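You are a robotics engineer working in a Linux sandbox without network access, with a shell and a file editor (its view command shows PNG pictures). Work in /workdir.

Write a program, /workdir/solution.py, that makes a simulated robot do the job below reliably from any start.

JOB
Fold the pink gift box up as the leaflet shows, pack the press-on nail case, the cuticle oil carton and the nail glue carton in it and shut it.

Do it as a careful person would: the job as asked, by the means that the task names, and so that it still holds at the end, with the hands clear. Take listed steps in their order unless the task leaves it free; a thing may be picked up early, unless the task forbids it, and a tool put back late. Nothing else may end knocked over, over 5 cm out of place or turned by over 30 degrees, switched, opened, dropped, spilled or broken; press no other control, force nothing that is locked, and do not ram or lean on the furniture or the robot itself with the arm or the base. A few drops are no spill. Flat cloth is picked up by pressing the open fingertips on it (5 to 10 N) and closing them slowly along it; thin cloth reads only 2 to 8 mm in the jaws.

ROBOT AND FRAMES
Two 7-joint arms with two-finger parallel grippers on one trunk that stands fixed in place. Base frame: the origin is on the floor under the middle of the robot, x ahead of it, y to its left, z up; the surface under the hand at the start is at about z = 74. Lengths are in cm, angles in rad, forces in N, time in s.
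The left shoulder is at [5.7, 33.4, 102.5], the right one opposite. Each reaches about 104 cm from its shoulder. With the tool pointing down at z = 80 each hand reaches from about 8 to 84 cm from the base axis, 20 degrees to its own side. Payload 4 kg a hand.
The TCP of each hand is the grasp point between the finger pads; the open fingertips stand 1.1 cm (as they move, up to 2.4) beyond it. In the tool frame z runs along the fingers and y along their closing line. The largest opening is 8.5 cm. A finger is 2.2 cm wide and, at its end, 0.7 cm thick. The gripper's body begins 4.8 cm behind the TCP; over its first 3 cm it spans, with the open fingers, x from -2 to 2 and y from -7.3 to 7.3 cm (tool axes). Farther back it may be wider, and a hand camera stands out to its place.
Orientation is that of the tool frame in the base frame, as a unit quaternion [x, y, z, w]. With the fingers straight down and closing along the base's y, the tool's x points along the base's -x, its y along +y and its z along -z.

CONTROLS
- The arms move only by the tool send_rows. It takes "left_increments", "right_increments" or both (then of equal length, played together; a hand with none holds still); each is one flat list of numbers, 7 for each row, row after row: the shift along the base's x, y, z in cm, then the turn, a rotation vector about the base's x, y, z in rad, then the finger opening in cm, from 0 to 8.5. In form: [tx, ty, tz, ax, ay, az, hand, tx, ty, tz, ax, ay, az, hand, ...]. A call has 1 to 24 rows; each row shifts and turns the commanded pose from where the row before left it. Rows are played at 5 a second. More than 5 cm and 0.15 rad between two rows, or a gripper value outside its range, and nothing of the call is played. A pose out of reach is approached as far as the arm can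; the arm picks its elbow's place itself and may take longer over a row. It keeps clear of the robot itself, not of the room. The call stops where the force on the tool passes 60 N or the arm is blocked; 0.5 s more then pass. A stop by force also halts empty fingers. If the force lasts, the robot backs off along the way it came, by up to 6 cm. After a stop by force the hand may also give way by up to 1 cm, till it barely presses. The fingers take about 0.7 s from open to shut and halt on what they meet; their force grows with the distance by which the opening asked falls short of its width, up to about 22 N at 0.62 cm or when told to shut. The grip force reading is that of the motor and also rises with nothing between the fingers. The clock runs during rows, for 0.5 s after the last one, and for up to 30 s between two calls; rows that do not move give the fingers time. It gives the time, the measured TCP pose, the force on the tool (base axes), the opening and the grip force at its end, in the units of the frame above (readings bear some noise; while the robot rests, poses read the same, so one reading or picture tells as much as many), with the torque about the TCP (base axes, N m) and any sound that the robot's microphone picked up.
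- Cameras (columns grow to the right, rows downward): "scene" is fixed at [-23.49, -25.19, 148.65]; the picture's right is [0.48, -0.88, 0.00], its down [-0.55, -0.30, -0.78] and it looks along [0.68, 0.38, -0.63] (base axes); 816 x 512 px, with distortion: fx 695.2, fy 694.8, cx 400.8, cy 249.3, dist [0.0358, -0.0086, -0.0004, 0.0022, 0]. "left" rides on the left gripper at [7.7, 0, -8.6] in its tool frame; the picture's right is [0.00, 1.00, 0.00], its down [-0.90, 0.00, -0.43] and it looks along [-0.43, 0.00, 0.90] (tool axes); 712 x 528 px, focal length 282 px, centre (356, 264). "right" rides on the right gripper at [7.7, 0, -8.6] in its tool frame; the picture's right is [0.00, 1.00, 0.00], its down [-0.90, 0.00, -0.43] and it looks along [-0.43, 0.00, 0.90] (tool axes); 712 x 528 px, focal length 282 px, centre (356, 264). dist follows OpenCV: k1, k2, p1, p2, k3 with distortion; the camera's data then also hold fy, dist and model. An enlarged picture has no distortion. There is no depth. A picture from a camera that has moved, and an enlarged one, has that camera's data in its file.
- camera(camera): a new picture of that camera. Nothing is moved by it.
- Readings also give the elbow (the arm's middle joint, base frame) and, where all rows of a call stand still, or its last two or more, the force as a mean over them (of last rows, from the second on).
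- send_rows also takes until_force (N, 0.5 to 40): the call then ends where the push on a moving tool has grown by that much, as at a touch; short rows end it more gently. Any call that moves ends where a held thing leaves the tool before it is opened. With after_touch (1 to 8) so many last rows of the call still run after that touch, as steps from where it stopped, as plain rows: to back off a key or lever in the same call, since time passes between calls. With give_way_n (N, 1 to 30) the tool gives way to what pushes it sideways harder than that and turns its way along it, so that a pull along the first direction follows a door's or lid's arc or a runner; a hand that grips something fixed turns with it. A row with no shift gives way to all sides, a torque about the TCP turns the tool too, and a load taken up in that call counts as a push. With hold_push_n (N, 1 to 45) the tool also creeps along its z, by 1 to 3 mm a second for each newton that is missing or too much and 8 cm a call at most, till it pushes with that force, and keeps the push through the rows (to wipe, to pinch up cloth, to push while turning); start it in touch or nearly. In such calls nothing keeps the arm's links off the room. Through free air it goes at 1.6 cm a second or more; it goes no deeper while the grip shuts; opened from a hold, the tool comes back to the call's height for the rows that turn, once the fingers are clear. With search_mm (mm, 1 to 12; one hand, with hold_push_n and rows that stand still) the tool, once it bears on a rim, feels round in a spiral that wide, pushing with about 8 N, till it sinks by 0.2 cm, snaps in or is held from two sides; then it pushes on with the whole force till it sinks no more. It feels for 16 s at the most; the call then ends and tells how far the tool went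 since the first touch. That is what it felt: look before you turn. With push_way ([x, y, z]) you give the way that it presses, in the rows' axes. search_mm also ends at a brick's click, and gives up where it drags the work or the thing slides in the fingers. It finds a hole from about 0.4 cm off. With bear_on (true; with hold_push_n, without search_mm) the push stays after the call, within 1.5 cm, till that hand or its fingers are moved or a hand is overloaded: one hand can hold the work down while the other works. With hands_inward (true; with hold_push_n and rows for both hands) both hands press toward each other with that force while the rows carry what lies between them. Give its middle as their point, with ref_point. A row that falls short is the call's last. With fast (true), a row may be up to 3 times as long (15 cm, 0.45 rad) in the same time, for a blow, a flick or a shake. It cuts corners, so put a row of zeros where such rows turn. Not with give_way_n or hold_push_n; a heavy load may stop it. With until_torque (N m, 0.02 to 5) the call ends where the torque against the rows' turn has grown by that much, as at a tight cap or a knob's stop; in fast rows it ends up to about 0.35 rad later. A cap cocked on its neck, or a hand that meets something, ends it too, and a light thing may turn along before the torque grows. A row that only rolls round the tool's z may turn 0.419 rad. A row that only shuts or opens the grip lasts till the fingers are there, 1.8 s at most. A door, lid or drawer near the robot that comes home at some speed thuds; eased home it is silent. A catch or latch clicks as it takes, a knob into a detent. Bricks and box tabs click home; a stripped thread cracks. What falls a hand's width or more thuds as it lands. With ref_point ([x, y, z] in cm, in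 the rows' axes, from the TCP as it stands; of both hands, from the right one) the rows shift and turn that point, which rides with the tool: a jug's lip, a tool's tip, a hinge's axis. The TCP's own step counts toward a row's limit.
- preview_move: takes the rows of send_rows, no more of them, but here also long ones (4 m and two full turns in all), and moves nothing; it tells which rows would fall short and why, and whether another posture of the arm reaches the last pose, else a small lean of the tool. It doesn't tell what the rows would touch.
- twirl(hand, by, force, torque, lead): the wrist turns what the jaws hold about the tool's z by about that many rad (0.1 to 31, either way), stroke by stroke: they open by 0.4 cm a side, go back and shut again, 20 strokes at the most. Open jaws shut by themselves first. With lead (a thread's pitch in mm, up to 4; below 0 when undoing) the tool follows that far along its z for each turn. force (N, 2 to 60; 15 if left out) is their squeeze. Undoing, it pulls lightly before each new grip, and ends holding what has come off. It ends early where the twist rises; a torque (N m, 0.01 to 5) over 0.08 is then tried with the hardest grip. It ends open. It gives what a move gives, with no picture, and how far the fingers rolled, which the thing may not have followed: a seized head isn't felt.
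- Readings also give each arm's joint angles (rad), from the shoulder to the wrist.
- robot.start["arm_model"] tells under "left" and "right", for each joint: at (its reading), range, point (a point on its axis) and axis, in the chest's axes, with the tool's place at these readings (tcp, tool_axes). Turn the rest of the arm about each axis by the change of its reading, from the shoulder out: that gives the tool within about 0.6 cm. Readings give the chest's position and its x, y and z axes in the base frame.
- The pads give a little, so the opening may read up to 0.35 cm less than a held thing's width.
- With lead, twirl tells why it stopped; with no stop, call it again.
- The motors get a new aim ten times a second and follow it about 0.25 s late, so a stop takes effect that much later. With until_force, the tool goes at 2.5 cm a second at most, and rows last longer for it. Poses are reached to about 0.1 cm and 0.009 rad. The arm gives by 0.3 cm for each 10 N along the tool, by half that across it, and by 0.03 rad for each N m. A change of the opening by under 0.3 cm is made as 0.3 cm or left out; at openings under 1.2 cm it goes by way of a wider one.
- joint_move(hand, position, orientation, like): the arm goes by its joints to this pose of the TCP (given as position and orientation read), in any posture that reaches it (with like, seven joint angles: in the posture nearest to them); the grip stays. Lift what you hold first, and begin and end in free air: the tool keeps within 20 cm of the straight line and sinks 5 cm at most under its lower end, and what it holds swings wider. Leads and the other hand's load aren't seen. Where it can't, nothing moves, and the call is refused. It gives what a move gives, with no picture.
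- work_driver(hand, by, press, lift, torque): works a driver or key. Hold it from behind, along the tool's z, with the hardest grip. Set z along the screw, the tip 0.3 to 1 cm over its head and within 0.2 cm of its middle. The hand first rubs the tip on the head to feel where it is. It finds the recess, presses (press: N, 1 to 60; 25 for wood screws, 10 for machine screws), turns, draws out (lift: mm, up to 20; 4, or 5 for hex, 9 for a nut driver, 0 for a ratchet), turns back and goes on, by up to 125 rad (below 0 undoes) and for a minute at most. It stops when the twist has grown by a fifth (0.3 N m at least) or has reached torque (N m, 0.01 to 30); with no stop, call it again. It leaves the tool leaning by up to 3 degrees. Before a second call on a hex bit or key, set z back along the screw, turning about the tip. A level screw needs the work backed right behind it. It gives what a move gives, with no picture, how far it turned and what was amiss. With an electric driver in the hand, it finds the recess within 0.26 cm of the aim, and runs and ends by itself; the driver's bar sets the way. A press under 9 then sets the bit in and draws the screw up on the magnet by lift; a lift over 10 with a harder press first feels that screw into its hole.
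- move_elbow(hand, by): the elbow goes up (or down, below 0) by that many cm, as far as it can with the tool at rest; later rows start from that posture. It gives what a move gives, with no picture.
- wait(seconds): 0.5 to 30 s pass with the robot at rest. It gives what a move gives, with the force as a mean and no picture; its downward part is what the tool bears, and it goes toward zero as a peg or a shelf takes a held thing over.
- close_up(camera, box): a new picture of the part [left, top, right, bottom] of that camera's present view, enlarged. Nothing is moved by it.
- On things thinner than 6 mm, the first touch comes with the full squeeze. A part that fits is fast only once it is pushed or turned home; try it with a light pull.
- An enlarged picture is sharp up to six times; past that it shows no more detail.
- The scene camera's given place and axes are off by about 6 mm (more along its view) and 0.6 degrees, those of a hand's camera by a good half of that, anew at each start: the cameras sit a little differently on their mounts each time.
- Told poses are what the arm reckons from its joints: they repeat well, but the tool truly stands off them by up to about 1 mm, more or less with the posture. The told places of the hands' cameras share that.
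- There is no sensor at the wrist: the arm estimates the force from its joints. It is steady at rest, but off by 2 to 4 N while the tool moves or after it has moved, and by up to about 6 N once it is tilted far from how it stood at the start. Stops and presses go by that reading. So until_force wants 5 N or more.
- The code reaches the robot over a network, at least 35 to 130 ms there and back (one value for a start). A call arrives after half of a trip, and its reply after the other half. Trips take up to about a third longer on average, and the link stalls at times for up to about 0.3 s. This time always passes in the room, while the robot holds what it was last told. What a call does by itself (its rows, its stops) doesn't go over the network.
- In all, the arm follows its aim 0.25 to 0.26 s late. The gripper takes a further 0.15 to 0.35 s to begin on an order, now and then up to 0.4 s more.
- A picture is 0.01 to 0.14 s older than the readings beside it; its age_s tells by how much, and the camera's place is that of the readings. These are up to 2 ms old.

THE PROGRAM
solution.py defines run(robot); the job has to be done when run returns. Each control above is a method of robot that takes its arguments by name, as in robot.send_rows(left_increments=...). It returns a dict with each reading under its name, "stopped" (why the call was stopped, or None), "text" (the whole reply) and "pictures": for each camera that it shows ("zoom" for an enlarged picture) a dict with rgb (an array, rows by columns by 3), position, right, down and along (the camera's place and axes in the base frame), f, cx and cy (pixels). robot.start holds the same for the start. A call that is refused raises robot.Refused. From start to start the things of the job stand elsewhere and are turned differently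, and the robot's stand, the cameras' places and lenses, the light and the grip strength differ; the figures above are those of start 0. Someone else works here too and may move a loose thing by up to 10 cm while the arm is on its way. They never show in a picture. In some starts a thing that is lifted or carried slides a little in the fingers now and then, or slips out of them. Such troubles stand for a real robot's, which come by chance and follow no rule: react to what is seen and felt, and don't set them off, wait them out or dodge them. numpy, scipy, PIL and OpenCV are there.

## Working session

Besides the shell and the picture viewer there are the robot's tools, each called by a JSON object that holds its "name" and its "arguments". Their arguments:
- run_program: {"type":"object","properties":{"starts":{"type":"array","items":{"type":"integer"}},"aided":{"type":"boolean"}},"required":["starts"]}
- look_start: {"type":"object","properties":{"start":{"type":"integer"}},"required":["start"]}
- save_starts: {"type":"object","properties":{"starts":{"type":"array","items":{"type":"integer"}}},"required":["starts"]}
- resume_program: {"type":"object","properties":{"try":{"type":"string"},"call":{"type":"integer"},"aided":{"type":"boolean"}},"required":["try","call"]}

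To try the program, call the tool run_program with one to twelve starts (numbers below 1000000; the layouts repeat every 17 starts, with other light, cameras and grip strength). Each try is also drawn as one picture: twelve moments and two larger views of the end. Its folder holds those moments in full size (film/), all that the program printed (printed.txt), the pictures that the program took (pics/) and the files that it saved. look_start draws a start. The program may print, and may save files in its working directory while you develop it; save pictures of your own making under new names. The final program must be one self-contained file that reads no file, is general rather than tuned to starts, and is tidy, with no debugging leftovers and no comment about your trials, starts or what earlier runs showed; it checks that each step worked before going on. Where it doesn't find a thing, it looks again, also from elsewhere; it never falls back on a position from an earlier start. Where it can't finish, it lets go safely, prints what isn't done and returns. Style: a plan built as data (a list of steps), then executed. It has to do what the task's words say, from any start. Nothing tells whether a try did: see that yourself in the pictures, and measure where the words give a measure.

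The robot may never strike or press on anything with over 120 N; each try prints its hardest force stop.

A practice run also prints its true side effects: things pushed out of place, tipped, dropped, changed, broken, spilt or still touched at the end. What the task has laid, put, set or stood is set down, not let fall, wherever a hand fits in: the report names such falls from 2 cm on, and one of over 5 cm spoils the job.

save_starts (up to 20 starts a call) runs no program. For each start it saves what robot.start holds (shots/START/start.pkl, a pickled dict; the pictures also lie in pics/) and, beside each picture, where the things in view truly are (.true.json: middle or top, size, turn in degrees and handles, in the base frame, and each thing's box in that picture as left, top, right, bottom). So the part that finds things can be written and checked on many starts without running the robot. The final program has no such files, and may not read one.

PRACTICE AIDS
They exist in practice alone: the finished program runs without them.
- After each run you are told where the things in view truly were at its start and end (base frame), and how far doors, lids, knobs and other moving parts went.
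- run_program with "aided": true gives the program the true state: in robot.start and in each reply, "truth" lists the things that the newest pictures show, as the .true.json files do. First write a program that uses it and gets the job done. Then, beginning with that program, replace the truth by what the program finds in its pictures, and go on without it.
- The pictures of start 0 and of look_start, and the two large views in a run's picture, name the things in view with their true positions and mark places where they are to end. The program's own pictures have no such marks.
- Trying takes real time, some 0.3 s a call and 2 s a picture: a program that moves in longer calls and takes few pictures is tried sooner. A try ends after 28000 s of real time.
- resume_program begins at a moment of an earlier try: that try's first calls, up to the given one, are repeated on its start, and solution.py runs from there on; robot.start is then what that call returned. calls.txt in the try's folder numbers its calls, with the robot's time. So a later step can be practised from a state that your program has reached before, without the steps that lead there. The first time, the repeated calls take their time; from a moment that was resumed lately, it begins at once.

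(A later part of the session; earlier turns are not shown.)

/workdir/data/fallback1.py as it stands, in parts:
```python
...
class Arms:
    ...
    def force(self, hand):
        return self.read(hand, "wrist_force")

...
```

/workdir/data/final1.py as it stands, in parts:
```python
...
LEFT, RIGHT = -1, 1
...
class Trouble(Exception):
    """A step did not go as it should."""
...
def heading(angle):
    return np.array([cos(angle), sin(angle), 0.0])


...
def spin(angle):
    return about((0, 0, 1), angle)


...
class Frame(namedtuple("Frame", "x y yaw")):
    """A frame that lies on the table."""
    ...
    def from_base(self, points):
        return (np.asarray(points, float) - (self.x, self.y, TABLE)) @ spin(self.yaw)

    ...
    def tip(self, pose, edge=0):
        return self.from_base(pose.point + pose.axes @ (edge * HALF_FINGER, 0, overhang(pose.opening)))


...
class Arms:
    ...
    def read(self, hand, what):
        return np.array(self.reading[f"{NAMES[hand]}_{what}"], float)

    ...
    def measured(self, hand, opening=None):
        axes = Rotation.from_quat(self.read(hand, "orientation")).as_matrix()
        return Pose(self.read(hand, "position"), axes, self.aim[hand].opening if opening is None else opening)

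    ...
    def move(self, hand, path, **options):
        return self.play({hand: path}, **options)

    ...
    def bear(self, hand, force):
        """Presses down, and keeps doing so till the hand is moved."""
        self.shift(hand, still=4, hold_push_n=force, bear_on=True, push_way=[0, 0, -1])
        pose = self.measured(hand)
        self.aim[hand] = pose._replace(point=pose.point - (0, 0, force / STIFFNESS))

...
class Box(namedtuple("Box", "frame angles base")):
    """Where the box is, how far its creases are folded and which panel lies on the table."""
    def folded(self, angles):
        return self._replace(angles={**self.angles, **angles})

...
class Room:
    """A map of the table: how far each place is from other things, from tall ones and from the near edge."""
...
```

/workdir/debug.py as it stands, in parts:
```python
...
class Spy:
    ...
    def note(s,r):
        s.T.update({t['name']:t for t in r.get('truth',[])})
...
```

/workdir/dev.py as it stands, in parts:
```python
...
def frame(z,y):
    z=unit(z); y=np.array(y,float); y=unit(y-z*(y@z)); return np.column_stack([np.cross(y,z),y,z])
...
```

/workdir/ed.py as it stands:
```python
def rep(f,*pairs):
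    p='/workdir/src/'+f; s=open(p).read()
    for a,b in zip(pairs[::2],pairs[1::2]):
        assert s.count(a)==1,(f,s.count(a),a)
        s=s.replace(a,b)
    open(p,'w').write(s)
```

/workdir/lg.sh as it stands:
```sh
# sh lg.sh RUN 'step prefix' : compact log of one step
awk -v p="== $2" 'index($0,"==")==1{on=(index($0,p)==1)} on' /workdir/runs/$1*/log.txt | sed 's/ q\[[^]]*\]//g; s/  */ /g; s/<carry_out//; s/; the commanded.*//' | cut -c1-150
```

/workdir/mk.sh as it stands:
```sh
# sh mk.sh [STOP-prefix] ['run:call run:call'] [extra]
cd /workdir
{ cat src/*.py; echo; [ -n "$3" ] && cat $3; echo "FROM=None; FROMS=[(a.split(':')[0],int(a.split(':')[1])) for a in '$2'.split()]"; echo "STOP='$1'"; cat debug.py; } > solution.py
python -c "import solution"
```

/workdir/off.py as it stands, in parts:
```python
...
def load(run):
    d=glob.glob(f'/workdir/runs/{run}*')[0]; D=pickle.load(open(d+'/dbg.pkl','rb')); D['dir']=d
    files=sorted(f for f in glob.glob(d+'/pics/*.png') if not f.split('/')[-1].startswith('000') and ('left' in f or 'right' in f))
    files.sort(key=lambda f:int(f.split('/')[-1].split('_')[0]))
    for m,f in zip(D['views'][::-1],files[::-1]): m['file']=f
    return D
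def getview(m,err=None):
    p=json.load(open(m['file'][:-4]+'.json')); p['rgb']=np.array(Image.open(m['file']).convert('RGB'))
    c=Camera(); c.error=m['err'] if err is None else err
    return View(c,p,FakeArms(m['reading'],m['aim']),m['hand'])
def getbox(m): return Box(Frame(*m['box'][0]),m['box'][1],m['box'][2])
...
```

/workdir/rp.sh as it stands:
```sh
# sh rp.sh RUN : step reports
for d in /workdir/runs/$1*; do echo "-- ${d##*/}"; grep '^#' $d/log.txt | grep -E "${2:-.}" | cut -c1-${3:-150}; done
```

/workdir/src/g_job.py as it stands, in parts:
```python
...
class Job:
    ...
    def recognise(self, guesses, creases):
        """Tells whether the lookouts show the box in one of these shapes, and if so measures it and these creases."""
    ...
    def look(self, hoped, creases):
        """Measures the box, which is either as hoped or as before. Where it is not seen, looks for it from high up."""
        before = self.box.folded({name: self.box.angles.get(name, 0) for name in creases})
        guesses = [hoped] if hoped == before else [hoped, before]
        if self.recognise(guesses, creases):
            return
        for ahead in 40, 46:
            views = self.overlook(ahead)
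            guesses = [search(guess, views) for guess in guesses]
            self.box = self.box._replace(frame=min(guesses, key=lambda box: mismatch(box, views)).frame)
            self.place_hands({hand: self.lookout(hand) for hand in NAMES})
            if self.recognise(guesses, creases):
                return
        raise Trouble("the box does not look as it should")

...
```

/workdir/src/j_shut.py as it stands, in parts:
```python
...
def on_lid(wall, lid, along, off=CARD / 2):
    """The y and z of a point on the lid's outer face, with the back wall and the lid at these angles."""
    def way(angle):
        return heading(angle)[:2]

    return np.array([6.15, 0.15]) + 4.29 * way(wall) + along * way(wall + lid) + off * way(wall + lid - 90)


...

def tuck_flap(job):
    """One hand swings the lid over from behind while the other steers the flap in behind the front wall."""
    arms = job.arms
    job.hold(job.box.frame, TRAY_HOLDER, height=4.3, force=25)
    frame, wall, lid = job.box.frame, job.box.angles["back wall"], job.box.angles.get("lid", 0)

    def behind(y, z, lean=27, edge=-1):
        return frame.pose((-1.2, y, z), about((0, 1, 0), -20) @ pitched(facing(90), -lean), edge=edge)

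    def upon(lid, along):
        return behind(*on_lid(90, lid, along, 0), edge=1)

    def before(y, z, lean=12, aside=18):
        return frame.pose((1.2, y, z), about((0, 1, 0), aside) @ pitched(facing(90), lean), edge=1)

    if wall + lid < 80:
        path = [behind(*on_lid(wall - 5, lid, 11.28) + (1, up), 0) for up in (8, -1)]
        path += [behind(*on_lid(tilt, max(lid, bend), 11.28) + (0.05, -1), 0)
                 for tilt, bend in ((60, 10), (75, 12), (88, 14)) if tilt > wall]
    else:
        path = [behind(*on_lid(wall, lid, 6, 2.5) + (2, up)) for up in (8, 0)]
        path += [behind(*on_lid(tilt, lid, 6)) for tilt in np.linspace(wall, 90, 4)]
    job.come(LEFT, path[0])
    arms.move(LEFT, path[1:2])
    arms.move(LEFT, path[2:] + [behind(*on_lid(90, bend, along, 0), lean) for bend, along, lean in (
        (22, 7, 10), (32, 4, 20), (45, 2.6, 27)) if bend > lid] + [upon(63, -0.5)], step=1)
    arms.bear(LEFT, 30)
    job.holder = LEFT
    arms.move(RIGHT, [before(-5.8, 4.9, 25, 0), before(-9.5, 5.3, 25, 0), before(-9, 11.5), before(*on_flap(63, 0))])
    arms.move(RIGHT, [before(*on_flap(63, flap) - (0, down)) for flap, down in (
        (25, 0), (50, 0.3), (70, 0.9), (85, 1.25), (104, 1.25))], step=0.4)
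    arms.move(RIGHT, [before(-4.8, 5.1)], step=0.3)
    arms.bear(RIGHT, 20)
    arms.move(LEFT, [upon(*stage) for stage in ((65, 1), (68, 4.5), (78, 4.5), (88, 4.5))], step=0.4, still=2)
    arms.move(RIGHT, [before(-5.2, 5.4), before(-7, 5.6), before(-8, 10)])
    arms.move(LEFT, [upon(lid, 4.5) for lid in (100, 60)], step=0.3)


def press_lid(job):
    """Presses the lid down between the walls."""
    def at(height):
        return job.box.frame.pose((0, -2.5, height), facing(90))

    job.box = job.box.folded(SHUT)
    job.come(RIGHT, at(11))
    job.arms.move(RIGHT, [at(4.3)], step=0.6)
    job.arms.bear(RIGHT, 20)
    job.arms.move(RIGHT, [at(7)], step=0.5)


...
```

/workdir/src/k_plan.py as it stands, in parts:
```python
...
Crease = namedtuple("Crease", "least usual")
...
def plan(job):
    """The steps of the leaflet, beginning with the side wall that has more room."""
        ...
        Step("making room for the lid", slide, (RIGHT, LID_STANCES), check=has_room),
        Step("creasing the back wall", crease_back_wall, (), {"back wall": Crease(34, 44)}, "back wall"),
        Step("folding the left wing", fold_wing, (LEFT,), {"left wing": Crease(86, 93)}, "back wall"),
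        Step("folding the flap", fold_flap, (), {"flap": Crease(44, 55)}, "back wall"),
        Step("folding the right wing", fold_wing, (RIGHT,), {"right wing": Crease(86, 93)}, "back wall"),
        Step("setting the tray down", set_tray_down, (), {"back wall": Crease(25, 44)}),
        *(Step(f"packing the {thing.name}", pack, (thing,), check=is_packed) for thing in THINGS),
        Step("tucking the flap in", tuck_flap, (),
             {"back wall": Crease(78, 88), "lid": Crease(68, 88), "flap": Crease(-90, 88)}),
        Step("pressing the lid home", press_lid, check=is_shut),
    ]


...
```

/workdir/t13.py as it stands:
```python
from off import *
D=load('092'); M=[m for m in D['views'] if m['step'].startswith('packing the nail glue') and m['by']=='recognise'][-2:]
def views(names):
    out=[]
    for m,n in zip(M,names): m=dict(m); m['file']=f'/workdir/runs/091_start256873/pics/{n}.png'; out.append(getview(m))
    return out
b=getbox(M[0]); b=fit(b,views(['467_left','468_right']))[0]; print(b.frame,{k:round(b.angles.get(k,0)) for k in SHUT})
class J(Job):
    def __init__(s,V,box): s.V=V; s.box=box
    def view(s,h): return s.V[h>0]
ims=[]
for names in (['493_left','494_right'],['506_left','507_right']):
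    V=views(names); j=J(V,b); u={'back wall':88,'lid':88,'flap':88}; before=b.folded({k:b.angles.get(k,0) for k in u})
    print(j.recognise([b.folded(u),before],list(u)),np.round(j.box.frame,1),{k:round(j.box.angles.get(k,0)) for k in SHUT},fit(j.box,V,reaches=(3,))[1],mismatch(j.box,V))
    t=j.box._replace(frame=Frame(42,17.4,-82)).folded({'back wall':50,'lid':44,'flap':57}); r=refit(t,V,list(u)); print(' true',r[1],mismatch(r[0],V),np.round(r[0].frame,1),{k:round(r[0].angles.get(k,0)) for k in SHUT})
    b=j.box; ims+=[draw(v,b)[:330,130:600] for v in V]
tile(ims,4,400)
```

View /workdir/pics/s.png

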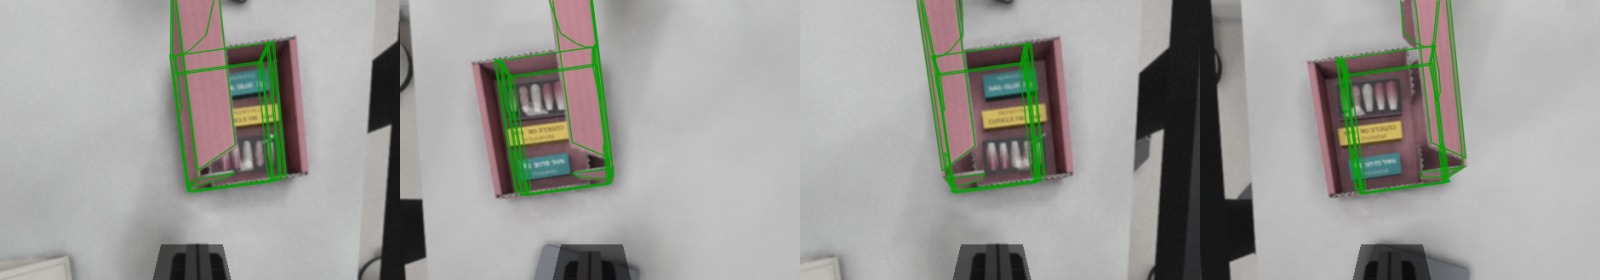

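```bash
cd /workdir; python - <<'E'
from ed import rep
rep('g_job.py','''        """Measures the box, which is either as hoped or as before. Where it is not seen, looks for it from high up."""
        before = self.box.folded({name: self.box.angles.get(name, 0) for name in creases})
        guesses = [hoped] if hoped == before else [hoped, before]
''','''        """Measures the box: as hoped, as before or in between. Where it is not seen, looks for it from high up."""
        before = self.box.folded({name: self.box.angles.get(name, 0) for name in creases})
        between = hoped.folded({name: (hoped.angles[name] + before.angles[name]) / 2 for name in creases})
        guesses = [hoped] if hoped == before else [hoped, before, between]
''')
rep('j_shut.py','''    arms.bear(RIGHT, 20)
    arms.move(LEFT, [upon(*stage) for stage in ((65, 1), (68, 4.5), (78, 4.5), (88, 4.5))], step=0.4, still=2)
''','''    try:
        ease_in()
    except Trouble:
        ease_in()
''','''    if wall + lid < 80:
''','''    def ease_in():
        arms.bear(RIGHT, 20)
        arms.move(LEFT, [upon(*stage) for stage in ((65, 1), (68, 4.5), (78, 4.5), (88, 4.5))], step=0.4, still=2)

    if wall + lid < 80:
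''')
E
sed -i "s/j.recognise(\[b.folded(u),before\],list(u))/j.recognise([b.folded(u),before,b.folded({k:(u[k]+before.angles[k])\/2 for k in u})],list(u))/" t13.py; python t13.py
cat > t14.py <<'E'
from off import *
from multiprocessing import Pool
class J(Job):
    def __init__(s,V,box): s.V=V; s.box=box
    def view(s,h): return s.V[h>0]
def one(d):
    D=load(d[5:]); S=D['states']; out=[]
    j=J(None,Box(Frame(*S[13]['box'][0]),{},'floor')); j.room=Room.__new__(Room); j.room.__dict__=S[13]['room']
    for st in plan(j):
        M=[m for m in D['views'] if m['step']==st.name and m['by']=='recognise'][:2]
        if not M or not st.creases: continue
        V=[getview(m) for m in M]; b=getbox(M[0]); u={k:c.usual for k,c in st.creases.items()}
        hoped=b.folded(u)._replace(base=st.base); before=b.folded({k:b.angles.get(k,0) for k in u}); mid=hoped.folded({k:(u[k]+before.angles[k])/2 for k in u})
        R=[]
        for G in [hoped,before],[hoped,before,mid]:
            j=J(V,b); ok=j.recognise(G,list(u)); R.append((ok,j.box.base,np.r_[j.box.frame,[j.box.angles.get(k,0) for k in u]]))
        if R[0][:2]!=R[1][:2] or np.abs(R[0][2]-R[1][2]).max()>3 or np.abs(R[0][2]-R[1][2])[:2].max()>0.15: out.append(f"{d[-6:]} {st.name[:24]} {R[0][0]} {np.round(R[0][2],1)} -> {R[1][0]} {np.round(R[1][2],1)}")
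    return out
if __name__=='__main__':
    cv2.setNumThreads(1)
    with Pool(os.cpu_count()) as p:
        for o in p.map(one,sorted(glob.glob('runs/08[78]*'))): print(*o,sep='\n',end='\n' if o else '')
E
nproc; time OMP_NUM_THREADS=1 OPENBLAS_NUM_THREADS=1 timeout 560 python t14.py
```

```text
Frame(x=np.float64(43.79336526945612), y=np.float64(17.597763337372566), yaw=np.float64(-84.73299173959079)) {'back wall': 43, 'lid': 0, 'flap': 56}
True [ 42.1  17.5 -82.5] {'back wall': 50, 'lid': 45, 'flap': 58} 0.8394736842105263 22611
 true 0.8294117647058824 22397 [ 42.1  17.5 -82.1] {'back wall': 52, 'lid': 42, 'flap': 60}
True [ 41.9  17.5 -82.5] {'back wall': 51, 'lid': 42, 'flap': 58} 0.8093922651933702 25292
 true 0.804945054945055 25293 [ 41.9  17.5 -82.5] {'back wall': 51, 'lid': 42, 'flap': 58}
2
real	9m20.013s
user	0m0.683s
sys	0m0.104s
```

```bash
cd /workdir; sed -i "s/for o in p.map(one,sorted(glob.glob('runs\/08\[78\]\*'))): print(\*o,sep='\\\\n',end='\\\\n' if o else '')/for o in p.imap(one,sorted(glob.glob('runs\/088*'))[::2]): print(*o,'.',sep='\\\\n',flush=True)/" t14.py; tail -2 t14.py; pkill -f t14.py; (OMP_NUM_THREADS=1 OPENBLAS_NUM_THREADS=1 nohup python t14.py > data/t14.txt 2>&1 &); sh rp.sh 092 'glue'; sh mk.sh '' '092_start256873:394'
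```

```text
    with Pool(os.cpu_count()) as p:
        for o in p.imap(one,sorted(glob.glob('runs/088*'))[::2]): print(*o,'.',sep='\n',flush=True)
-- 092_start256873
#394 packing the nail glue : @44,17,-84 g(9, 0) F(3, 388)
```

{"name": "resume_program", "arguments": {"try": "091_start256873", "call": 443}}

```text
start 256873: the program ran to its end; ended at 1245 s after 129 calls; force stops 1, the hardest at 60 N; side effects: none; picture: runs/095_start256873/film.png
truly, at the start (base frame, cm): pink gift box middle [42.5, 17.4, 74.1], turned -95.0 degrees; press-on nail case middle [48.3, -4.4, 75.6], turned -107.0 degrees; pink gift box inside top [42.7, 17.4, 74.3], turned -95.0 degrees; cuticle oil carton middle [46.0, -12.1, 75.8], turned 163.0 degrees; nail glue carton middle [44.0, -18.6, 75.6], turned 163.0 degrees; pink gift box back wall middle [50.8, 16.6, 74.1], turned to -0.0 degrees (shut 90.0, open 0.0); pink gift box left back ear middle [51.7, 26.9, 74.1], turned to 0.0 degrees (shut 90.0, open 0.0); pink gift box left side middle [43.5, 27.7, 74.1], turned to 0.0 degrees (shut 90.0, open 0.0); pink gift box left lid wing middle [59.7, 25.1, 74.1], turned to 0.0 degrees (shut 90.0, open 0.0); pink gift box lid middle [58.5, 15.9, 74.1], turned to -0.0 degrees (shut 90.0, open 0.0); pink gift box right back ear middle [49.7, 6.4, 74.1], turned to 0.0 degrees (shut 90.0, open 0.0); pink gift box front wall middle [34.2, 18.2, 74.1], turned to -0.0 degrees (shut 90.0, open 0.0); pink gift box left front ear middle [35.0, 28.5, 74.1], turned to -0.0 degrees (shut 90.0, open 0.0); pink gift box right side middle [41.5, 7.1, 74.1], turned to 0.0 degrees (shut 90.0, open 0.0); pink gift box right lid wing middle [57.9, 6.6, 74.1], turned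 to 0.0 degrees (shut 90.0, open 0.0); pink gift box lid flap middle [65.9, 15.2, 74.1], turned to 0.0 degrees (shut 90.0, open 0.0)
truly, at the end (base frame, cm): pink gift box middle [40.8, 16.3, 74.1], turned -80.0 degrees; nail glue carton middle [41.6, 11.5, 75.1], turned -170.0 degrees; pink gift box right lid wing middle [42.5, 8.8, 78.6], turned to 89.1 degrees (shut 90.0, open 0.0); pink gift box left lid wing middle [39.9, 24.0, 78.6], turned to 90.8 degrees (shut 90.0, open 0.0); pink gift box right side middle [42.2, 8.3, 76.3], turned to 89.8 degrees (shut 90.0, open 0.0); pink gift box lid flap middle [36.0, 15.5, 80.0], turned to 88.2 degrees (shut 90.0, open 0.0); pink gift box lid middle [41.9, 16.5, 80.1], turned to 78.2 degrees (shut 90.0, open 0.0); pink gift box left side middle [39.4, 24.4, 76.3], turned to 89.8 degrees (shut 90.0, open 0.0); pink gift box wall top middle [35.0, 15.4, 78.4], turned to 93.5 degrees (shut 90.0, open 0.0); pink gift box inner wall middle [35.4, 15.4, 76.3], turned to 85.5 degrees (shut 90.0, open 0.0); pink gift box front wall middle [34.7, 15.3, 76.3], turned to 89.3 degrees (shut 90.0, open 0.0); pink gift box back wall middle [47.0, 17.4, 76.3], turned to 85.2 degrees (shut 90.0, open 0.0); order board middle [46.2, -11.3, 74.4], turned 163.0 degrees; gift box leaflet middle [75.6, 57.8, 87.3], turned -86.0 degrees
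truly, parts that move: pink gift box back wall turns from 90 (shut) to 0 (open) degrees: -0 at the start, -0 to 88.2 on the way, 85.2 at the end; pink gift box left back ear turns from 90 (shut) to 0 (open) degrees: 0 at the start, 0 to 89.2 on the way, 89.2 at the end; pink gift box left side turns from 90 (shut) to 0 (open) degrees: 0 at the start, 0 to 89.8 on the way, 89.8 at the end; pink gift box left lid wing turns from 90 (shut) to 0 (open) degrees: 0 at the start, 0 to 93.1 on the way, 90.8 at the end; pink gift box lid turns from 90 (shut) to 0 (open) degrees: -0 at the start, -0 to 78.7 on the way, 78.2 at the end; pink gift box right back ear turns from 90 (shut) to 0 (open) degrees: 0 at the start, 0 to 89.2 on the way, 89.2 at the end; pink gift box front wall turns from 90 (shut) to 0 (open) degrees: -0 at the start, -0 to 90.7 on the way, 89.3 at the end; pink gift box left front ear turns from 90 (shut) to 0 (open) degrees: -0 at the start, -0 to -0 on the way, -0 at the end
tucking the flap in: the box has moved
tucking the flap in: not done yet
#433 tucking the flap in: Ls~91 Rs~89 Lfe~85 Rfe~85 Lbe~85 Rbe~89 fw~89 wt~94 iw~87 bw~85 lid~78 flap~75 Lw~95 Rw~94 @42,17,-82 g((2.5), 423) F(32, 423)
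pressing the lid home: not done yet
pressing the lid home: not done yet
pressing the lid home: not done yet
pressing the lid home: not done yet
pressing the lid home: not done yet
pressing the lid home: not done yet
#523 pressing the lid home: lid~92 flap~88 @41,17,-80 g((3.4), 450) F(52, 511)
Giving up: pressing the lid home did not work.
Not done: pressing the lid home
calls 523 t 1245 real 147
```

```bash
cd /workdir; cat data/t14.txt; sh lg.sh 095 tucking | cut -c1-105 | tail -32
```

```text
.
.
.
.
.
.
397 swing<come<hold r[14.4 5.18 22.08] F[0. 1. 0.] w0.0/16.4 gap9.0 
398 come<hold<tuck_flap r[ 1.08 -6.33 11.22] F[0. 1. 0.] w0.0/16.1 gap12.9 
399 hold<tuck_flap r[ 1.09 -6.43 9.31] F[-0. 0. -0.] w0.0/15.7 gap13.2 
400 feel<lower<hold r[ 1.01 -6.4 5.05] F[-0. 0. 2.] w0.0/11.2 gap9.0 stopped in row 13 (right hand): the 
401 shift<bear<hold r[ 0.99 -6.31 5.01] F[ 6. -3. 25.] w0.0/10.6 gap9.0 
403 shift<rise<retire r[ 1.09 -6.42 9.87] F[-1. 0. -0.] w0.0/16.0 gap13.2 
404 retire<withdraw r[14.53 5.13 21.97] F[-2. -0. -2.] w0.0/15.9 gap9.0 
405 station<retire<withdraw r[13.62 4.27 22.02] F[ 1. -3. 2.] w0.0/16.1 gap9.0 
408 swing<come<hold r[14.86 6.4 22.12] F[ 0. 1. -2.] w0.0/16.0 gap9.0 
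409 come<hold<tuck_flap r[ 0.96 -6.4 11.23] F[-1. 1. 1.] w0.0/15.8 gap14.0 
410 hold<tuck_flap r[ 1.03 -6.47 9.22] F[ 0. 1. -0.] w0.0/15.3 gap9.0 
411 feel<lower<hold r[ 0.99 -6.43 4.37] F[-0. 0. 1.] w0.0/11.1 gap9.0 stopped in row 15 (right hand): the
412 shift<bear<hold r[ 0.95 -6.23 4.34] F[ 7. -6. 29.] w0.0/11.1 gap9.0 
414 swing<come<tuck_flap l[-13.54 7.93 22.27] F[2. 1. 2.] w0.0/17.1 gap9.0 
415 come<tuck_flap l[-1.2 13.75 17.28] F[1. 0. 4.] w0.0/17.0 gap9.0 
416 tuck_flap l[-1.12 13.78 9.32] F[ 1. -0. 1.] w0.0/17.0 gap16.3 
417 tuck_flap l[-1.28 5.68 5.2 ] F[ 2. 1. 13.] w0.0/17.2 gap8.3 
418 shift<bear<tuck_flap l[-1.32 5.79 5.08] F[ 1. -1. 31.] w0.0/16.9 gap8.4 
419 tuck_flap r[ 1.18 -7.38 10.35] F[-0. -0. 1.] w0.0/15.5 gap10.9 
420 tuck_flap r[ 1.2 -5.94 5.6 ] F[-0. -4. 3.] w0.0/15.8 gap7.3 
421 tuck_flap r[ 1.21 -6.19 4.78] F[-1. -3. 4.] w0.0/16.2 gap6.9 
422 shift<bear<ease_in r[ 1.18 -6.05 4.48] F[ 4. -6. 20.] w0.0/15.9 gap6.8 
423 ease_in<tuck_flap l[-1.55 1.2 6.48] F[-3. 6. 31.] w0.0/12.2 gap2.5 
424 tuck_flap r[ 1.13 -9.22 9.78] F[-0. -0. 0.] w0.0/15.6 gap7.4 
425 tuck_flap l[-1.52 1.22 7.3 ] F[0. 0. 1.] w0.0/17.1 gap7.0 
426 shift<rise<retire r[ 1.08 -9.12 9.94] F[-0. -2. -1.] w0.0/15.6 gap7.1 
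427 retire<withdraw r[13.57 0.03 21.95] F[-1. -1. 0.] w0.0/15.9 gap12.7 
428 station<retire<withdraw r[13.41 -0.3 22.01] F[-0. -2. 1.] w0.0/15.9 gap12.3 
429 shift<rise<retire l[-1.54 1.22 10.12] F[ 1. 1. -0.] w0.0/16.5 gap11.2 
430 retire<withdraw l[-13.7 1.99 22.41] F[0. 2. 1.] w0.0/16.7 gap9.0 
431 station<retire<withdraw l[-13.39 3.1 21.99] F[1. 2. 1.] w0.0/17.3 gap9.0 
#433 tucking the flap in: Ls~91 Rs~89 Lfe~85 Rfe~85 Lbe~85 Rbe~89 fw~89 wt~94 iw~87 bw~85 lid~78 flap~75 
```

```bash
cd /workdir; cat data/t14.txt | tr '\n' ' '; python - <<'E'
from ed import rep
rep('j_shut.py','''    frame, wall, lid = job.box.frame, job.box.angles["back wall"], job.box.angles.get("lid", 0)
''','''    frame, wall, lid = job.box.frame, job.box.angles["back wall"], min(90, job.box.angles.get("lid", 0))
    deeper = min(0.3, 0.15 * job.attempt)
''','''    arms.move(RIGHT, [before(-4.8, 5.1)], step=0.3)
''','''    arms.move(RIGHT, [before(deeper - 4.35, 5.3)], step=0.3, still=2)
    arms.move(RIGHT, [before(deeper - 4.8, 5.1)], step=0.3)
''','''    arms.move(RIGHT, [before(-5.2, 5.4), before(-7, 5.6), before(-8, 10)])
''','''    if frame.tip(arms.measured(LEFT))[2] > 6.1:
        raise Trouble("the flap is caught on the front wall")
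    arms.move(RIGHT, [before(-5.2, 5.4), before(-7, 5.6), before(-8, 10)])
''')
rep('k_plan.py','''"lid": Crease(68, 88)''','''"lid": Crease(84, 88)''')
E
cat > data/exp_retry.py <<'E'
import inspect
_src=open('/workdir/src/j_shut.py').read(); _src=_src[_src.index('def tuck_flap'):_src.index('def press_lid')]
_src=_src.replace('    arms.bear(LEFT, 30)\n','    arms.bear(LEFT, 30); pr("borne")\n').replace('step=0.3, still=2)\n','step=0.3, still=2); pr("over")\n').replace('        arms.bear(RIGHT, 20)\n','        arms.bear(RIGHT, 20); pr("guide")\n').replace('    try:\n','    if job.attempt==0: arms.bear(RIGHT,20); pr("guide"); raise Trouble("forced")\n    try:\n').replace('    if frame.tip(arms.measured(LEFT))','    pr("eased")\n    if frame.tip(arms.measured(LEFT))')
exec(_src)
def pr(tag):
    s=JOB.arms.robot; s.note(s.r.camera(camera='scene')); s.note(s.r.camera(camera='right')); T=s.T; F=JOB.box.frame; A=JOB.arms
    w,l,f=[T['pink gift box '+k]['now'] for k in('back wall','lid','lid flap')]
    e=on_lid(w,l,11.28,0)+3.48*heading(w+l+f)[:2]
    print(tag,f'bw{w:.0f} lid{l:.0f} flap{f:.0f} end{e} box{F.from_base(T["pink gift box"]["centre"])[:2]} R{F.tip(A.measured(RIGHT),1)} F{np.round(spin(-F.yaw)@A.force(RIGHT))} Lz{F.tip(A.measured(LEFT))[2]:.2f}')
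E
sh rp.sh 088_start173590 glue; sh rp.sh 088_start182418 glue
```

```text
. . . . . . -- 088_start173590
#379 packing the nail glue : @44,18,-84 g(9, 0) F(5, 375)
-- 088_start182418
#381 packing the nail glue : @45,17,-84 g(9, 0) F(3, 369)
```

```bash
cd /workdir; ls; wc -l src/*.py; cat mk.sh; cat data/exp_retry.py
```

```text
__pycache__
aided_tray.py
boxm.py
clear.py
data
debug.py
dev.py
dry.py
drypatch.py
ed.py
exp.py
geo.py
last.sh
lay.py
lg.sh
mk.sh
mv.py
off.py
pics
proto.py
q.py
rect.py
rp.sh
runs
sheet.py
shots
solution.py
src
st.py
start0
t1.py
t10.py
t11.py
t12.py
t13.py
t14.py
t2.py
t3.py
t4.py
t5.py
t6.py
t7.py
t8.py
t9.py
topview.py
unused.py
vw.py
  117 src/a_base.py
  138 src/b_arms.py
   68 src/c_model.py
  193 src/d_sight.py
  110 src/e_room.py
   28 src/f_stances.py
  135 src/g_job.py
  246 src/h_fold.py
  160 src/i_pack.py
   88 src/j_shut.py
   78 src/k_plan.py
 1361 total
# sh mk.sh [STOP-prefix] ['run:call run:call'] [extra]
cd /workdir
{ cat src/*.py; echo; [ -n "$3" ] && cat $3; echo "FROM=None; FROMS=[(a.split(':')[0],int(a.split(':')[1])) for a in '$2'.split()]"; echo "STOP='$1'"; cat debug.py; } > solution.py
python -c "import solution"
import inspect
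_src=open('/workdir/src/j_shut.py').read(); _src=_src[_src.index('def tuck_flap'):_src.index('def press_lid')]
_src=_src.replace('    arms.bear(LEFT, 30)\n','    arms.bear(LEFT, 30); pr("borne")\n').replace('step=0.3, still=2)\n','step=0.3, still=2); pr("over")\n').replace('        arms.bear(RIGHT, 20)\n','        arms.bear(RIGHT, 20); pr("guide")\n').replace('    try:\n','    if job.attempt==0: arms.bear(RIGHT,20); pr("guide"); raise Trouble("forced")\n    try:\n').replace('    if frame.tip(arms.measured(LEFT))','    pr("eased")\n    if frame.tip(arms.measured(LEFT))')
exec(_src)
def pr(tag):
    s=JOB.arms.robot; s.note(s.r.camera(camera='scene')); s.note(s.r.camera(camera='right')); T=s.T; F=JOB.box.frame; A=JOB.arms
    w,l,f=[T['pink gift box '+k]['now'] for k in('back wall','lid','lid flap')]
    e=on_lid(w,l,11.28,0)+3.48*heading(w+l+f)[:2]
    print(tag,f'bw{w:.0f} lid{l:.0f} flap{f:.0f} end{e} box{F.from_base(T["pink gift box"]["centre"])[:2]} R{F.tip(A.measured(RIGHT),1)} F{np.round(spin(-F.yaw)@A.force(RIGHT))} Lz{F.tip(A.measured(LEFT))[2]:.2f}')
```

```bash
cd /workdir; diff <(cat src/*.py) data/final1.py
```

```text
756c756
<         """Measures the box: as hoped, as before or in between. Where it is not seen, looks for it from high up."""
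---
>         """Measures the box, which is either as hoped or as before. Where it is not seen, looks for it from high up."""
758,759c758
<         between = hoped.folded({name: (hoped.angles[name] + before.angles[name]) / 2 for name in creases})
<         guesses = [hoped] if hoped == before else [hoped, before, between]
---
>         guesses = [hoped] if hoped == before else [hoped, before]
1218,1219c1217
<     frame, wall, lid = job.box.frame, job.box.angles["back wall"], min(90, job.box.angles.get("lid", 0))
<     deeper = min(0.3, 0.15 * job.attempt)
---
>     frame, wall, lid = job.box.frame, job.box.angles["back wall"], job.box.angles.get("lid", 0)
1230,1233d1227
<     def ease_in():
<         arms.bear(RIGHT, 20)
<         arms.move(LEFT, [upon(*stage) for stage in ((65, 1), (68, 4.5), (78, 4.5), (88, 4.5))], step=0.4, still=2)
< 
1250,1257c1244,1246
<     arms.move(RIGHT, [before(deeper - 4.35, 5.3)], step=0.3, still=2)
<     arms.move(RIGHT, [before(deeper - 4.8, 5.1)], step=0.3)
<     try:
<         ease_in()
<     except Trouble:
<         ease_in()
<     if frame.tip(arms.measured(LEFT))[2] > 6.1:
<         raise Trouble("the flap is caught on the front wall")
---
>     arms.move(RIGHT, [before(-4.8, 5.1)], step=0.3)
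>     arms.bear(RIGHT, 20)
>     arms.move(LEFT, [upon(*stage) for stage in ((65, 1), (68, 4.5), (78, 4.5), (88, 4.5))], step=0.4, still=2)
1321c1310
<              {"back wall": Crease(78, 88), "lid": Crease(84, 88), "flap": Crease(-90, 88)}),
---
>              {"back wall": Crease(78, 88), "lid": Crease(68, 88), "flap": Crease(-90, 88)}),
```

```bash
cd /workdir; cat src/j_shut.py src/k_plan.py; sh mk.sh '' '088_start173590:379 088_start182418:381' data/exp_retry.py; cat debug.py
```

```text
# ---------------------------------------------------------------- shutting

SHUT = {"back wall": 86, "lid": 92, "flap": 88}


def on_lid(wall, lid, along, off=CARD / 2):
    """The y and z of a point on the lid's outer face, with the back wall and the lid at these angles."""
    def way(angle):
        return heading(angle)[:2]

    return np.array([6.15, 0.15]) + 4.29 * way(wall) + along * way(wall + lid) + off * way(wall + lid - 90)


def on_flap(lid, flap):
    """The y and z of a point on the flap's outer face, with the back wall upright."""
    return on_lid(90, lid, 11.28, 0) + 2.4 * heading(90 + lid + flap)[:2] + CARD / 2 * heading(lid + flap)[:2]


def tuck_flap(job):
    """One hand swings the lid over from behind while the other steers the flap in behind the front wall."""
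    arms = job.arms
    job.hold(job.box.frame, TRAY_HOLDER, height=4.3, force=25)
    frame, wall, lid = job.box.frame, job.box.angles["back wall"], min(90, job.box.angles.get("lid", 0))
    deeper = min(0.3, 0.15 * job.attempt)

    def behind(y, z, lean=27, edge=-1):
        return frame.pose((-1.2, y, z), about((0, 1, 0), -20) @ pitched(facing(90), -lean), edge=edge)

    def upon(lid, along):
        return behind(*on_lid(90, lid, along, 0), edge=1)

    def before(y, z, lean=12, aside=18):
        return frame.pose((1.2, y, z), about((0, 1, 0), aside) @ pitched(facing(90), lean), edge=1)

    def ease_in():
        arms.bear(RIGHT, 20)
        arms.move(LEFT, [upon(*stage) for stage in ((65, 1), (68, 4.5), (78, 4.5), (88, 4.5))], step=0.4, still=2)

    if wall + lid < 80:
        path = [behind(*on_lid(wall - 5, lid, 11.28) + (1, up), 0) for up in (8, -1)]
        path += [behind(*on_lid(tilt, max(lid, bend), 11.28) + (0.05, -1), 0)
                 for tilt, bend in ((60, 10), (75, 12), (88, 14)) if tilt > wall]
    else:
        path = [behind(*on_lid(wall, lid, 6, 2.5) + (2, up)) for up in (8, 0)]
        path += [behind(*on_lid(tilt, lid, 6)) for tilt in np.linspace(wall, 90, 4)]
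    job.come(LEFT, path[0])
    arms.move(LEFT, path[1:2])
    arms.move(LEFT, path[2:] + [behind(*on_lid(90, bend, along, 0), lean) for bend, along, lean in (
        (22, 7, 10), (32, 4, 20), (45, 2.6, 27)) if bend > lid] + [upon(63, -0.5)], step=1)
    arms.bear(LEFT, 30)
    job.holder = LEFT
    arms.move(RIGHT, [before(-5.8, 4.9, 25, 0), before(-9.5, 5.3, 25, 0), before(-9, 11.5), before(*on_flap(63, 0))])
    arms.move(RIGHT, [before(*on_flap(63, flap) - (0, down)) for flap, down in (
        (25, 0), (50, 0.3), (70, 0.9), (85, 1.25), (104, 1.25))], step=0.4)
    arms.move(RIGHT, [before(deeper - 4.35, 5.3)], step=0.3, still=2)
    arms.move(RIGHT, [before(deeper - 4.8, 5.1)], step=0.3)
    try:
        ease_in()
    except Trouble:
        ease_in()
    if frame.tip(arms.measured(LEFT))[2] > 6.1:
        raise Trouble("the flap is caught on the front wall")
    arms.move(RIGHT, [before(-5.2, 5.4), before(-7, 5.6), before(-8, 10)])
    arms.move(LEFT, [upon(lid, 4.5) for lid in (100, 60)], step=0.3)


def press_lid(job):
    """Presses the lid down between the walls."""
    def at(height):
        return job.box.frame.pose((0, -2.5, height), facing(90))

    job.box = job.box.folded(SHUT)
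    job.come(RIGHT, at(11))
    job.arms.move(RIGHT, [at(4.3)], step=0.6)
    job.arms.bear(RIGHT, 20)
    job.arms.move(RIGHT, [at(7)], step=0.5)


def is_shut(job):
    """Looks at the box from the side to see whether the lid lies level with the walls."""
    job.arms.move(RIGHT, [job.box.frame.pose((19, 0, 11), facing(180, 54, 0))])
    views = [job.view(RIGHT)]
    job.retire(RIGHT)
    gaps = np.arange(0, 30, 2)
    costs = [mismatch(job.box.folded({"back wall": 88, "lid": 92 - gap, "flap": 88}), views) for gap in gaps]
    return gaps[np.argmin(costs)] < 6


# ---------------------------------------------------------------- the plan

# A step's action and check take the job and the step's arguments. Its creases have to end at their least angle
# or more, with the panel named as its base lying on the table.
Crease = namedtuple("Crease", "least usual")
Step = namedtuple("Step", "name action arguments creases base check", defaults=((), {}, "floor", None))
ATTEMPTS = 6


def plan(job):
    """The steps of the leaflet, beginning with the side wall that has more room."""
    frame = upright(job.box.frame)
    hand = min(NAMES, key=lambda hand: job.room.awkwardness(frame, side_stances(hand))[0])
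    first = hand if frame is job.box.frame else -hand

    def side(which, ears):
        name = NAMES[which]
        return {f"{name} side": Crease(84, 88), f"{name} front ear": ears, f"{name} back ear": ears}

    return [
        Step(f"raising the {NAMES[first]} side", fold_side, (first,), side(first, Crease(-90, -30))),
        Step("making room for the tray", slide, (first, TRAY_STANCES), check=has_room),
        Step(f"raising the {NAMES[-first]} side", fold_side, (-first,), side(-first, Crease(-90, -30))),
        Step("folding in the left ears", fold_ears, (LEFT,), side(LEFT, Crease(65, 85))),
        Step("folding in the right ears", fold_ears, (RIGHT,), side(RIGHT, Crease(65, 85))),
        Step("raising the front wall", raise_front_wall, (), {"front wall": Crease(28, 42), "wall top": Crease(8, 35)}),
        Step("locking the front wall", lock_front_wall, (),
             {"front wall": Crease(83, 89), "wall top": Crease(0, 93), "inner wall": Crease(0, 87)},
             check=tabs_are_home),
        Step("making room for the lid", slide, (RIGHT, LID_STANCES), check=has_room),
        Step("creasing the back wall", crease_back_wall, (), {"back wall": Crease(34, 44)}, "back wall"),
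        Step("folding the left wing", fold_wing, (LEFT,), {"left wing": Crease(86, 93)}, "back wall"),
        Step("folding the flap", fold_flap, (), {"flap": Crease(44, 55)}, "back wall"),
        Step("folding the right wing", fold_wing, (RIGHT,), {"right wing": Crease(86, 93)}, "back wall"),
        Step("setting the tray down", set_tray_down, (), {"back wall": Crease(25, 44)}),
        *(Step(f"packing the {thing.name}", pack, (thing,), check=is_packed) for thing in THINGS),
        Step("tucking the flap in", tuck_flap, (),
             {"back wall": Crease(78, 88), "lid": Crease(84, 88), "flap": Crease(-90, 88)}),
        Step("pressing the lid home", press_lid, check=is_shut),
    ]


def worked(job, step):
    """Looks at the box and tells whether the step is done, its creases allowed to fall a degree shorter at each try."""
    usual = {name: crease.usual for name, crease in step.creases.items()}
    job.look(job.box.folded(usual)._replace(base=step.base), list(usual))
    folded = all(job.box.angles[name] >= crease.least - job.attempt for name, crease in step.creases.items())
    return folded and job.box.base == step.base and (not step.check or step.check(job, *step.arguments))


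def carry_out(job, step):
    """Does a step, again and again if need be, till it is seen to be done."""
    for job.attempt in range(ATTEMPTS):
        with job.tolerating(step.name):
            step.action(job, *step.arguments)
        job.withdraw()
        if worked(job, step):
            return
        print(f"{step.name}: not done yet")
    raise Trouble(f"{step.name} did not work")


def run(robot):
    """Builds the plan and carries it out; where that fails, lets go and prints what is left undone."""
    job = Job(robot)
    steps = None
    try:
        job.survey()
        steps = plan(job)
        while steps:
            carry_out(job, steps[0])
            del steps[0]
        print("The box is folded, packed and shut.")
    except Exception as trouble:
        with job.tolerating("letting go"):
            job.withdraw()
        print(f"Giving up: {trouble}.")
        print("Not done:", ", ".join(step.name for step in steps) if steps else "the whole job")


# ======== development only
import pickle, sys, time, traceback
sys.path.insert(0, '/workdir')
from clear import gap as _gap
np.set_printoptions(precision=2, suppress=True, linewidth=170)
_SH={'left side':'Ls','right side':'Rs','left front ear':'Lfe','right front ear':'Rfe','left back ear':'Lbe','right back ear':'Rbe','front wall':'fw','wall top':'wt','inner wall':'iw','back wall':'bw','lid':'lid','flap':'flap','left wing':'Lw','right wing':'Rw'}
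_TN={'flap':'lid flap','left wing':'left lid wing','right wing':'right lid wing'}
class Spy:
    def __init__(s, r):
        s.r=r; s.start=r.start; s.Refused=r.Refused; s.n=0; s.T={}; s.log=[]; s.views=[]; s.gap=(9,0); s.prev={}; s.fmax=(0,0); s.last=r.start; s.states={}; s.step=''; s.heard=''; s.first=None
        s.note(r.start)
    def note(s,r):
        s.T.update({t['name']:t for t in r.get('truth',[])})
    def __getattr__(s,name):
        f=getattr(s.r,name)
        def call(**k):
            try: r=f(**k)
            except s.Refused as e:
                s.log.append(f'{s.n} REFUSED {name} {e}'); print('  refused',name,str(e)[:150]); raise
            s.n+=1; s.note(r)
            if 'left_position' in r:
                s.last=r; P={h:(np.array(r[h+'_position']),Rotation.from_quat(r[h+'_orientation']).as_matrix(),max(0,r[h+'_grip_width'])) for h in ('left','right')}
                g=_gap(P['left'],P['right']) if np.linalg.norm(P['left'][0]-P['right'][0])<25 else 9
                s.gap=min(s.gap,(round(g,1),s.n))
                F=JOB.box.frame if JOB else BASE; txt=''
                for h in P:
                    if h+'_increments' in k or k.get('hand')==h or name=='wait':
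                        fo=spin(-F.yaw)@r[h+'_wrist_force']; s.fmax=max(s.fmax,(round(np.linalg.norm(fo)),s.n))
                        txt+=f" {h[0]}{F.tip(Pose(*P[h]))} F{np.round(fo,0)} w{r[h+'_grip_width']}/{r[h+'_grip_force']} q{np.round(r[h+'_joint angles'],1).tolist()}"
                extra=[l for l in r['text'].split('\n') if 'heard' in l or 'short' in l or 'reach' in l]
                st=sys._getframe(1); names=[]
                while st: names.append(st.f_code.co_name); st=st.f_back
                s.log.append(f"{s.n} {'<'.join(n for n in names[:6] if n not in ('play','move','carry_out','<lambda>','call'))} {txt} gap{g:.1f} {r['stopped'] or ''} {extra or ''}")
                if extra and 'heard' in extra[0]: s.heard=getattr(s,'heard','')+f' {s.n}:'+extra[0][7:]
            return r
        return call
JOB=None
Arms.force=lambda s,h:s.read(h,'wrist_force')
_view=Job.view
def view(job,hand):
    v=_view(job,hand); s=job.arms.robot
    s.views.append(dict(n=s.n,step=s.step,hand=hand,reading={k:x for k,x in job.arms.reading.items() if k not in('pictures','truth')},aim={h:tuple(a) for h,a in job.arms.aim.items()},truth=dict(s.T),box=(tuple(job.box.frame),dict(job.box.angles),job.box.base),err=job.cameras[hand].error.copy(),by=sys._getframe(1).f_code.co_name))
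    return v
Job.view=view
def report(job,tag):
    s=job.arms.robot; out=''
    for k,v in _SH.items():
        t=s.T.get('pink gift box '+_TN.get(k,k)); e=job.box.angles.get(k,0)
        now=(round(t['now']) if t else None,round(e))
        p=s.prev.get(k,(0 if t else None,0))
        if abs(now[1]-p[1])>1 or t and abs(now[0]-(p[0] or 0))>1: s.prev[k]=now; out+=f' {v}={now[0]}/{now[1]}' if t else f' {v}~{now[1]}'
    b=s.T.get('pink gift box'); F=job.box.frame
    if b:
        c=np.array(b['centre']) if job.box.base=='floor' else None
        out+=f" err{F.from_base(c)[:2] if c is not None else ''}{wrap(b['yaw']-F.yaw):.0f}"
    if tag.startswith('pack'):
        for th in THINGS:
            if th.name in tag and th.name in s.T: t=s.T[th.name]; out+=f" item{F.from_base(t['centre'])}{wrap(t['yaw']-F.yaw+90*(th.width<4),180):.0f}"
    s.log.append(f"#{s.n} {tag[:22]}:{out} @{F.x:.0f},{F.y:.0f},{F.yaw:.0f} g{s.gap} F{s.fmax}{getattr(s,'heard','')}".replace('np.float64',''))
    if s.gap[0]<0.6 or s.fmax[0]>45 or RESUME: print(s.log[-1])
    s.gap=(9,0); s.fmax=(0,0); s.heard=''
    s.states[s.n]=dict(box=(tuple(job.box.frame),dict(job.box.angles),job.box.base),err={h:c.error for h,c in job.cameras.items()},room=job.room and job.room.__dict__,aim={h:tuple(a) for h,a in job.arms.aim.items()},extra={k:v for k,v in job.__dict__.items() if k in ('things',)},next=tag,clicks=job.arms.clicks,first=s.__dict__.get('first'))
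_carry=carry_out
def carry_out(job,step):
    global JOB
    JOB=job; s=job.arms.robot; s.step=step.name
    if RESUME and SKIP[0]:
        if step.name==RESUME['next']: SKIP[0]=False
        return
    if STOP and step.name.startswith(STOP): raise SystemExit
    s.log.append('== '+step.name)
    try: _carry(job,step)
    finally: report(job,step.name)
_survey=Job.survey
def survey(job):
    global JOB
    JOB=job
    if RESUME and SKIP[0]:
        R=RESUME; job.box=Box(Frame(*R['box'][0]),R['box'][1],R['box'][2]); job.room=Room.__new__(Room); job.room.__dict__=R['room']
        for h in NAMES: job.cameras[h].error=R['err'][h]; job.arms.aim[h]=Pose(*R['aim'][h]) if math.dist(R['aim'][h][0],job.arms.aim[h].point)<0.3 else job.arms.aim[h]
        job.arms.clicks=R.get('clicks',2); job.arms.robot.n=FROM[1]; job.arms.robot.first=R['first']; job.views=[job.view(h) for h in NAMES]
        return
    _survey(job); report(job,'survey')
Job.survey=survey
RESUME=None; SKIP=[True]
def _when(f): return float(([l for l in open(f'/workdir/runs/{f[0]}/calls.txt') if l.split()[0]==str(f[1])]+['0 0'])[0].split()[1])
_STATES={f:pickle.load(open(f'/workdir/runs/{f[0]}/dbg.pkl','rb'))['states'][f[1]] for f in FROMS}
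_run=run
def run(robot):
    global FROM,RESUME
    if FROMS: FROM=min(FROMS,key=lambda f:abs(_when(f)-robot.start['t'])); RESUME=_STATES[FROM]
    s=Spy(robot); t=time.time()
    try: _run(s)
    except SystemExit: pass
    except Exception: print(''.join(traceback.format_exc().splitlines(True)[-5:]))
    finally:
        open('log.txt','w').write('\n'.join(s.log)); pickle.dump(dict(views=s.views,states=s.states),open('dbg.pkl','wb'))
        print(f"calls {s.n} t {s.last['t']:.0f} real {time.time()-t:.0f}")
def probe(tag='',names=('front wall','wall top','inner wall','left side','right side','left front ear','right front ear'),zoom=None):
    s=JOB.arms.robot; r=s.r.camera(camera='scene'); s.note(r); r2=s.r.camera(camera='left'); s.note(r2); A=JOB.arms; F=JOB.box.frame
    print(tag,' '.join(f"{_SH[k]}{s.T['pink gift box '+_TN.get(k,k)]['now']:.0f}" for k in names if 'pink gift box '+_TN.get(k,k) in s.T),f"R{F.tip(A.measured(RIGHT,A.width(RIGHT)))} w{A.width(RIGHT)} F{np.round(spin(-F.yaw)@A.force(RIGHT))}")
```

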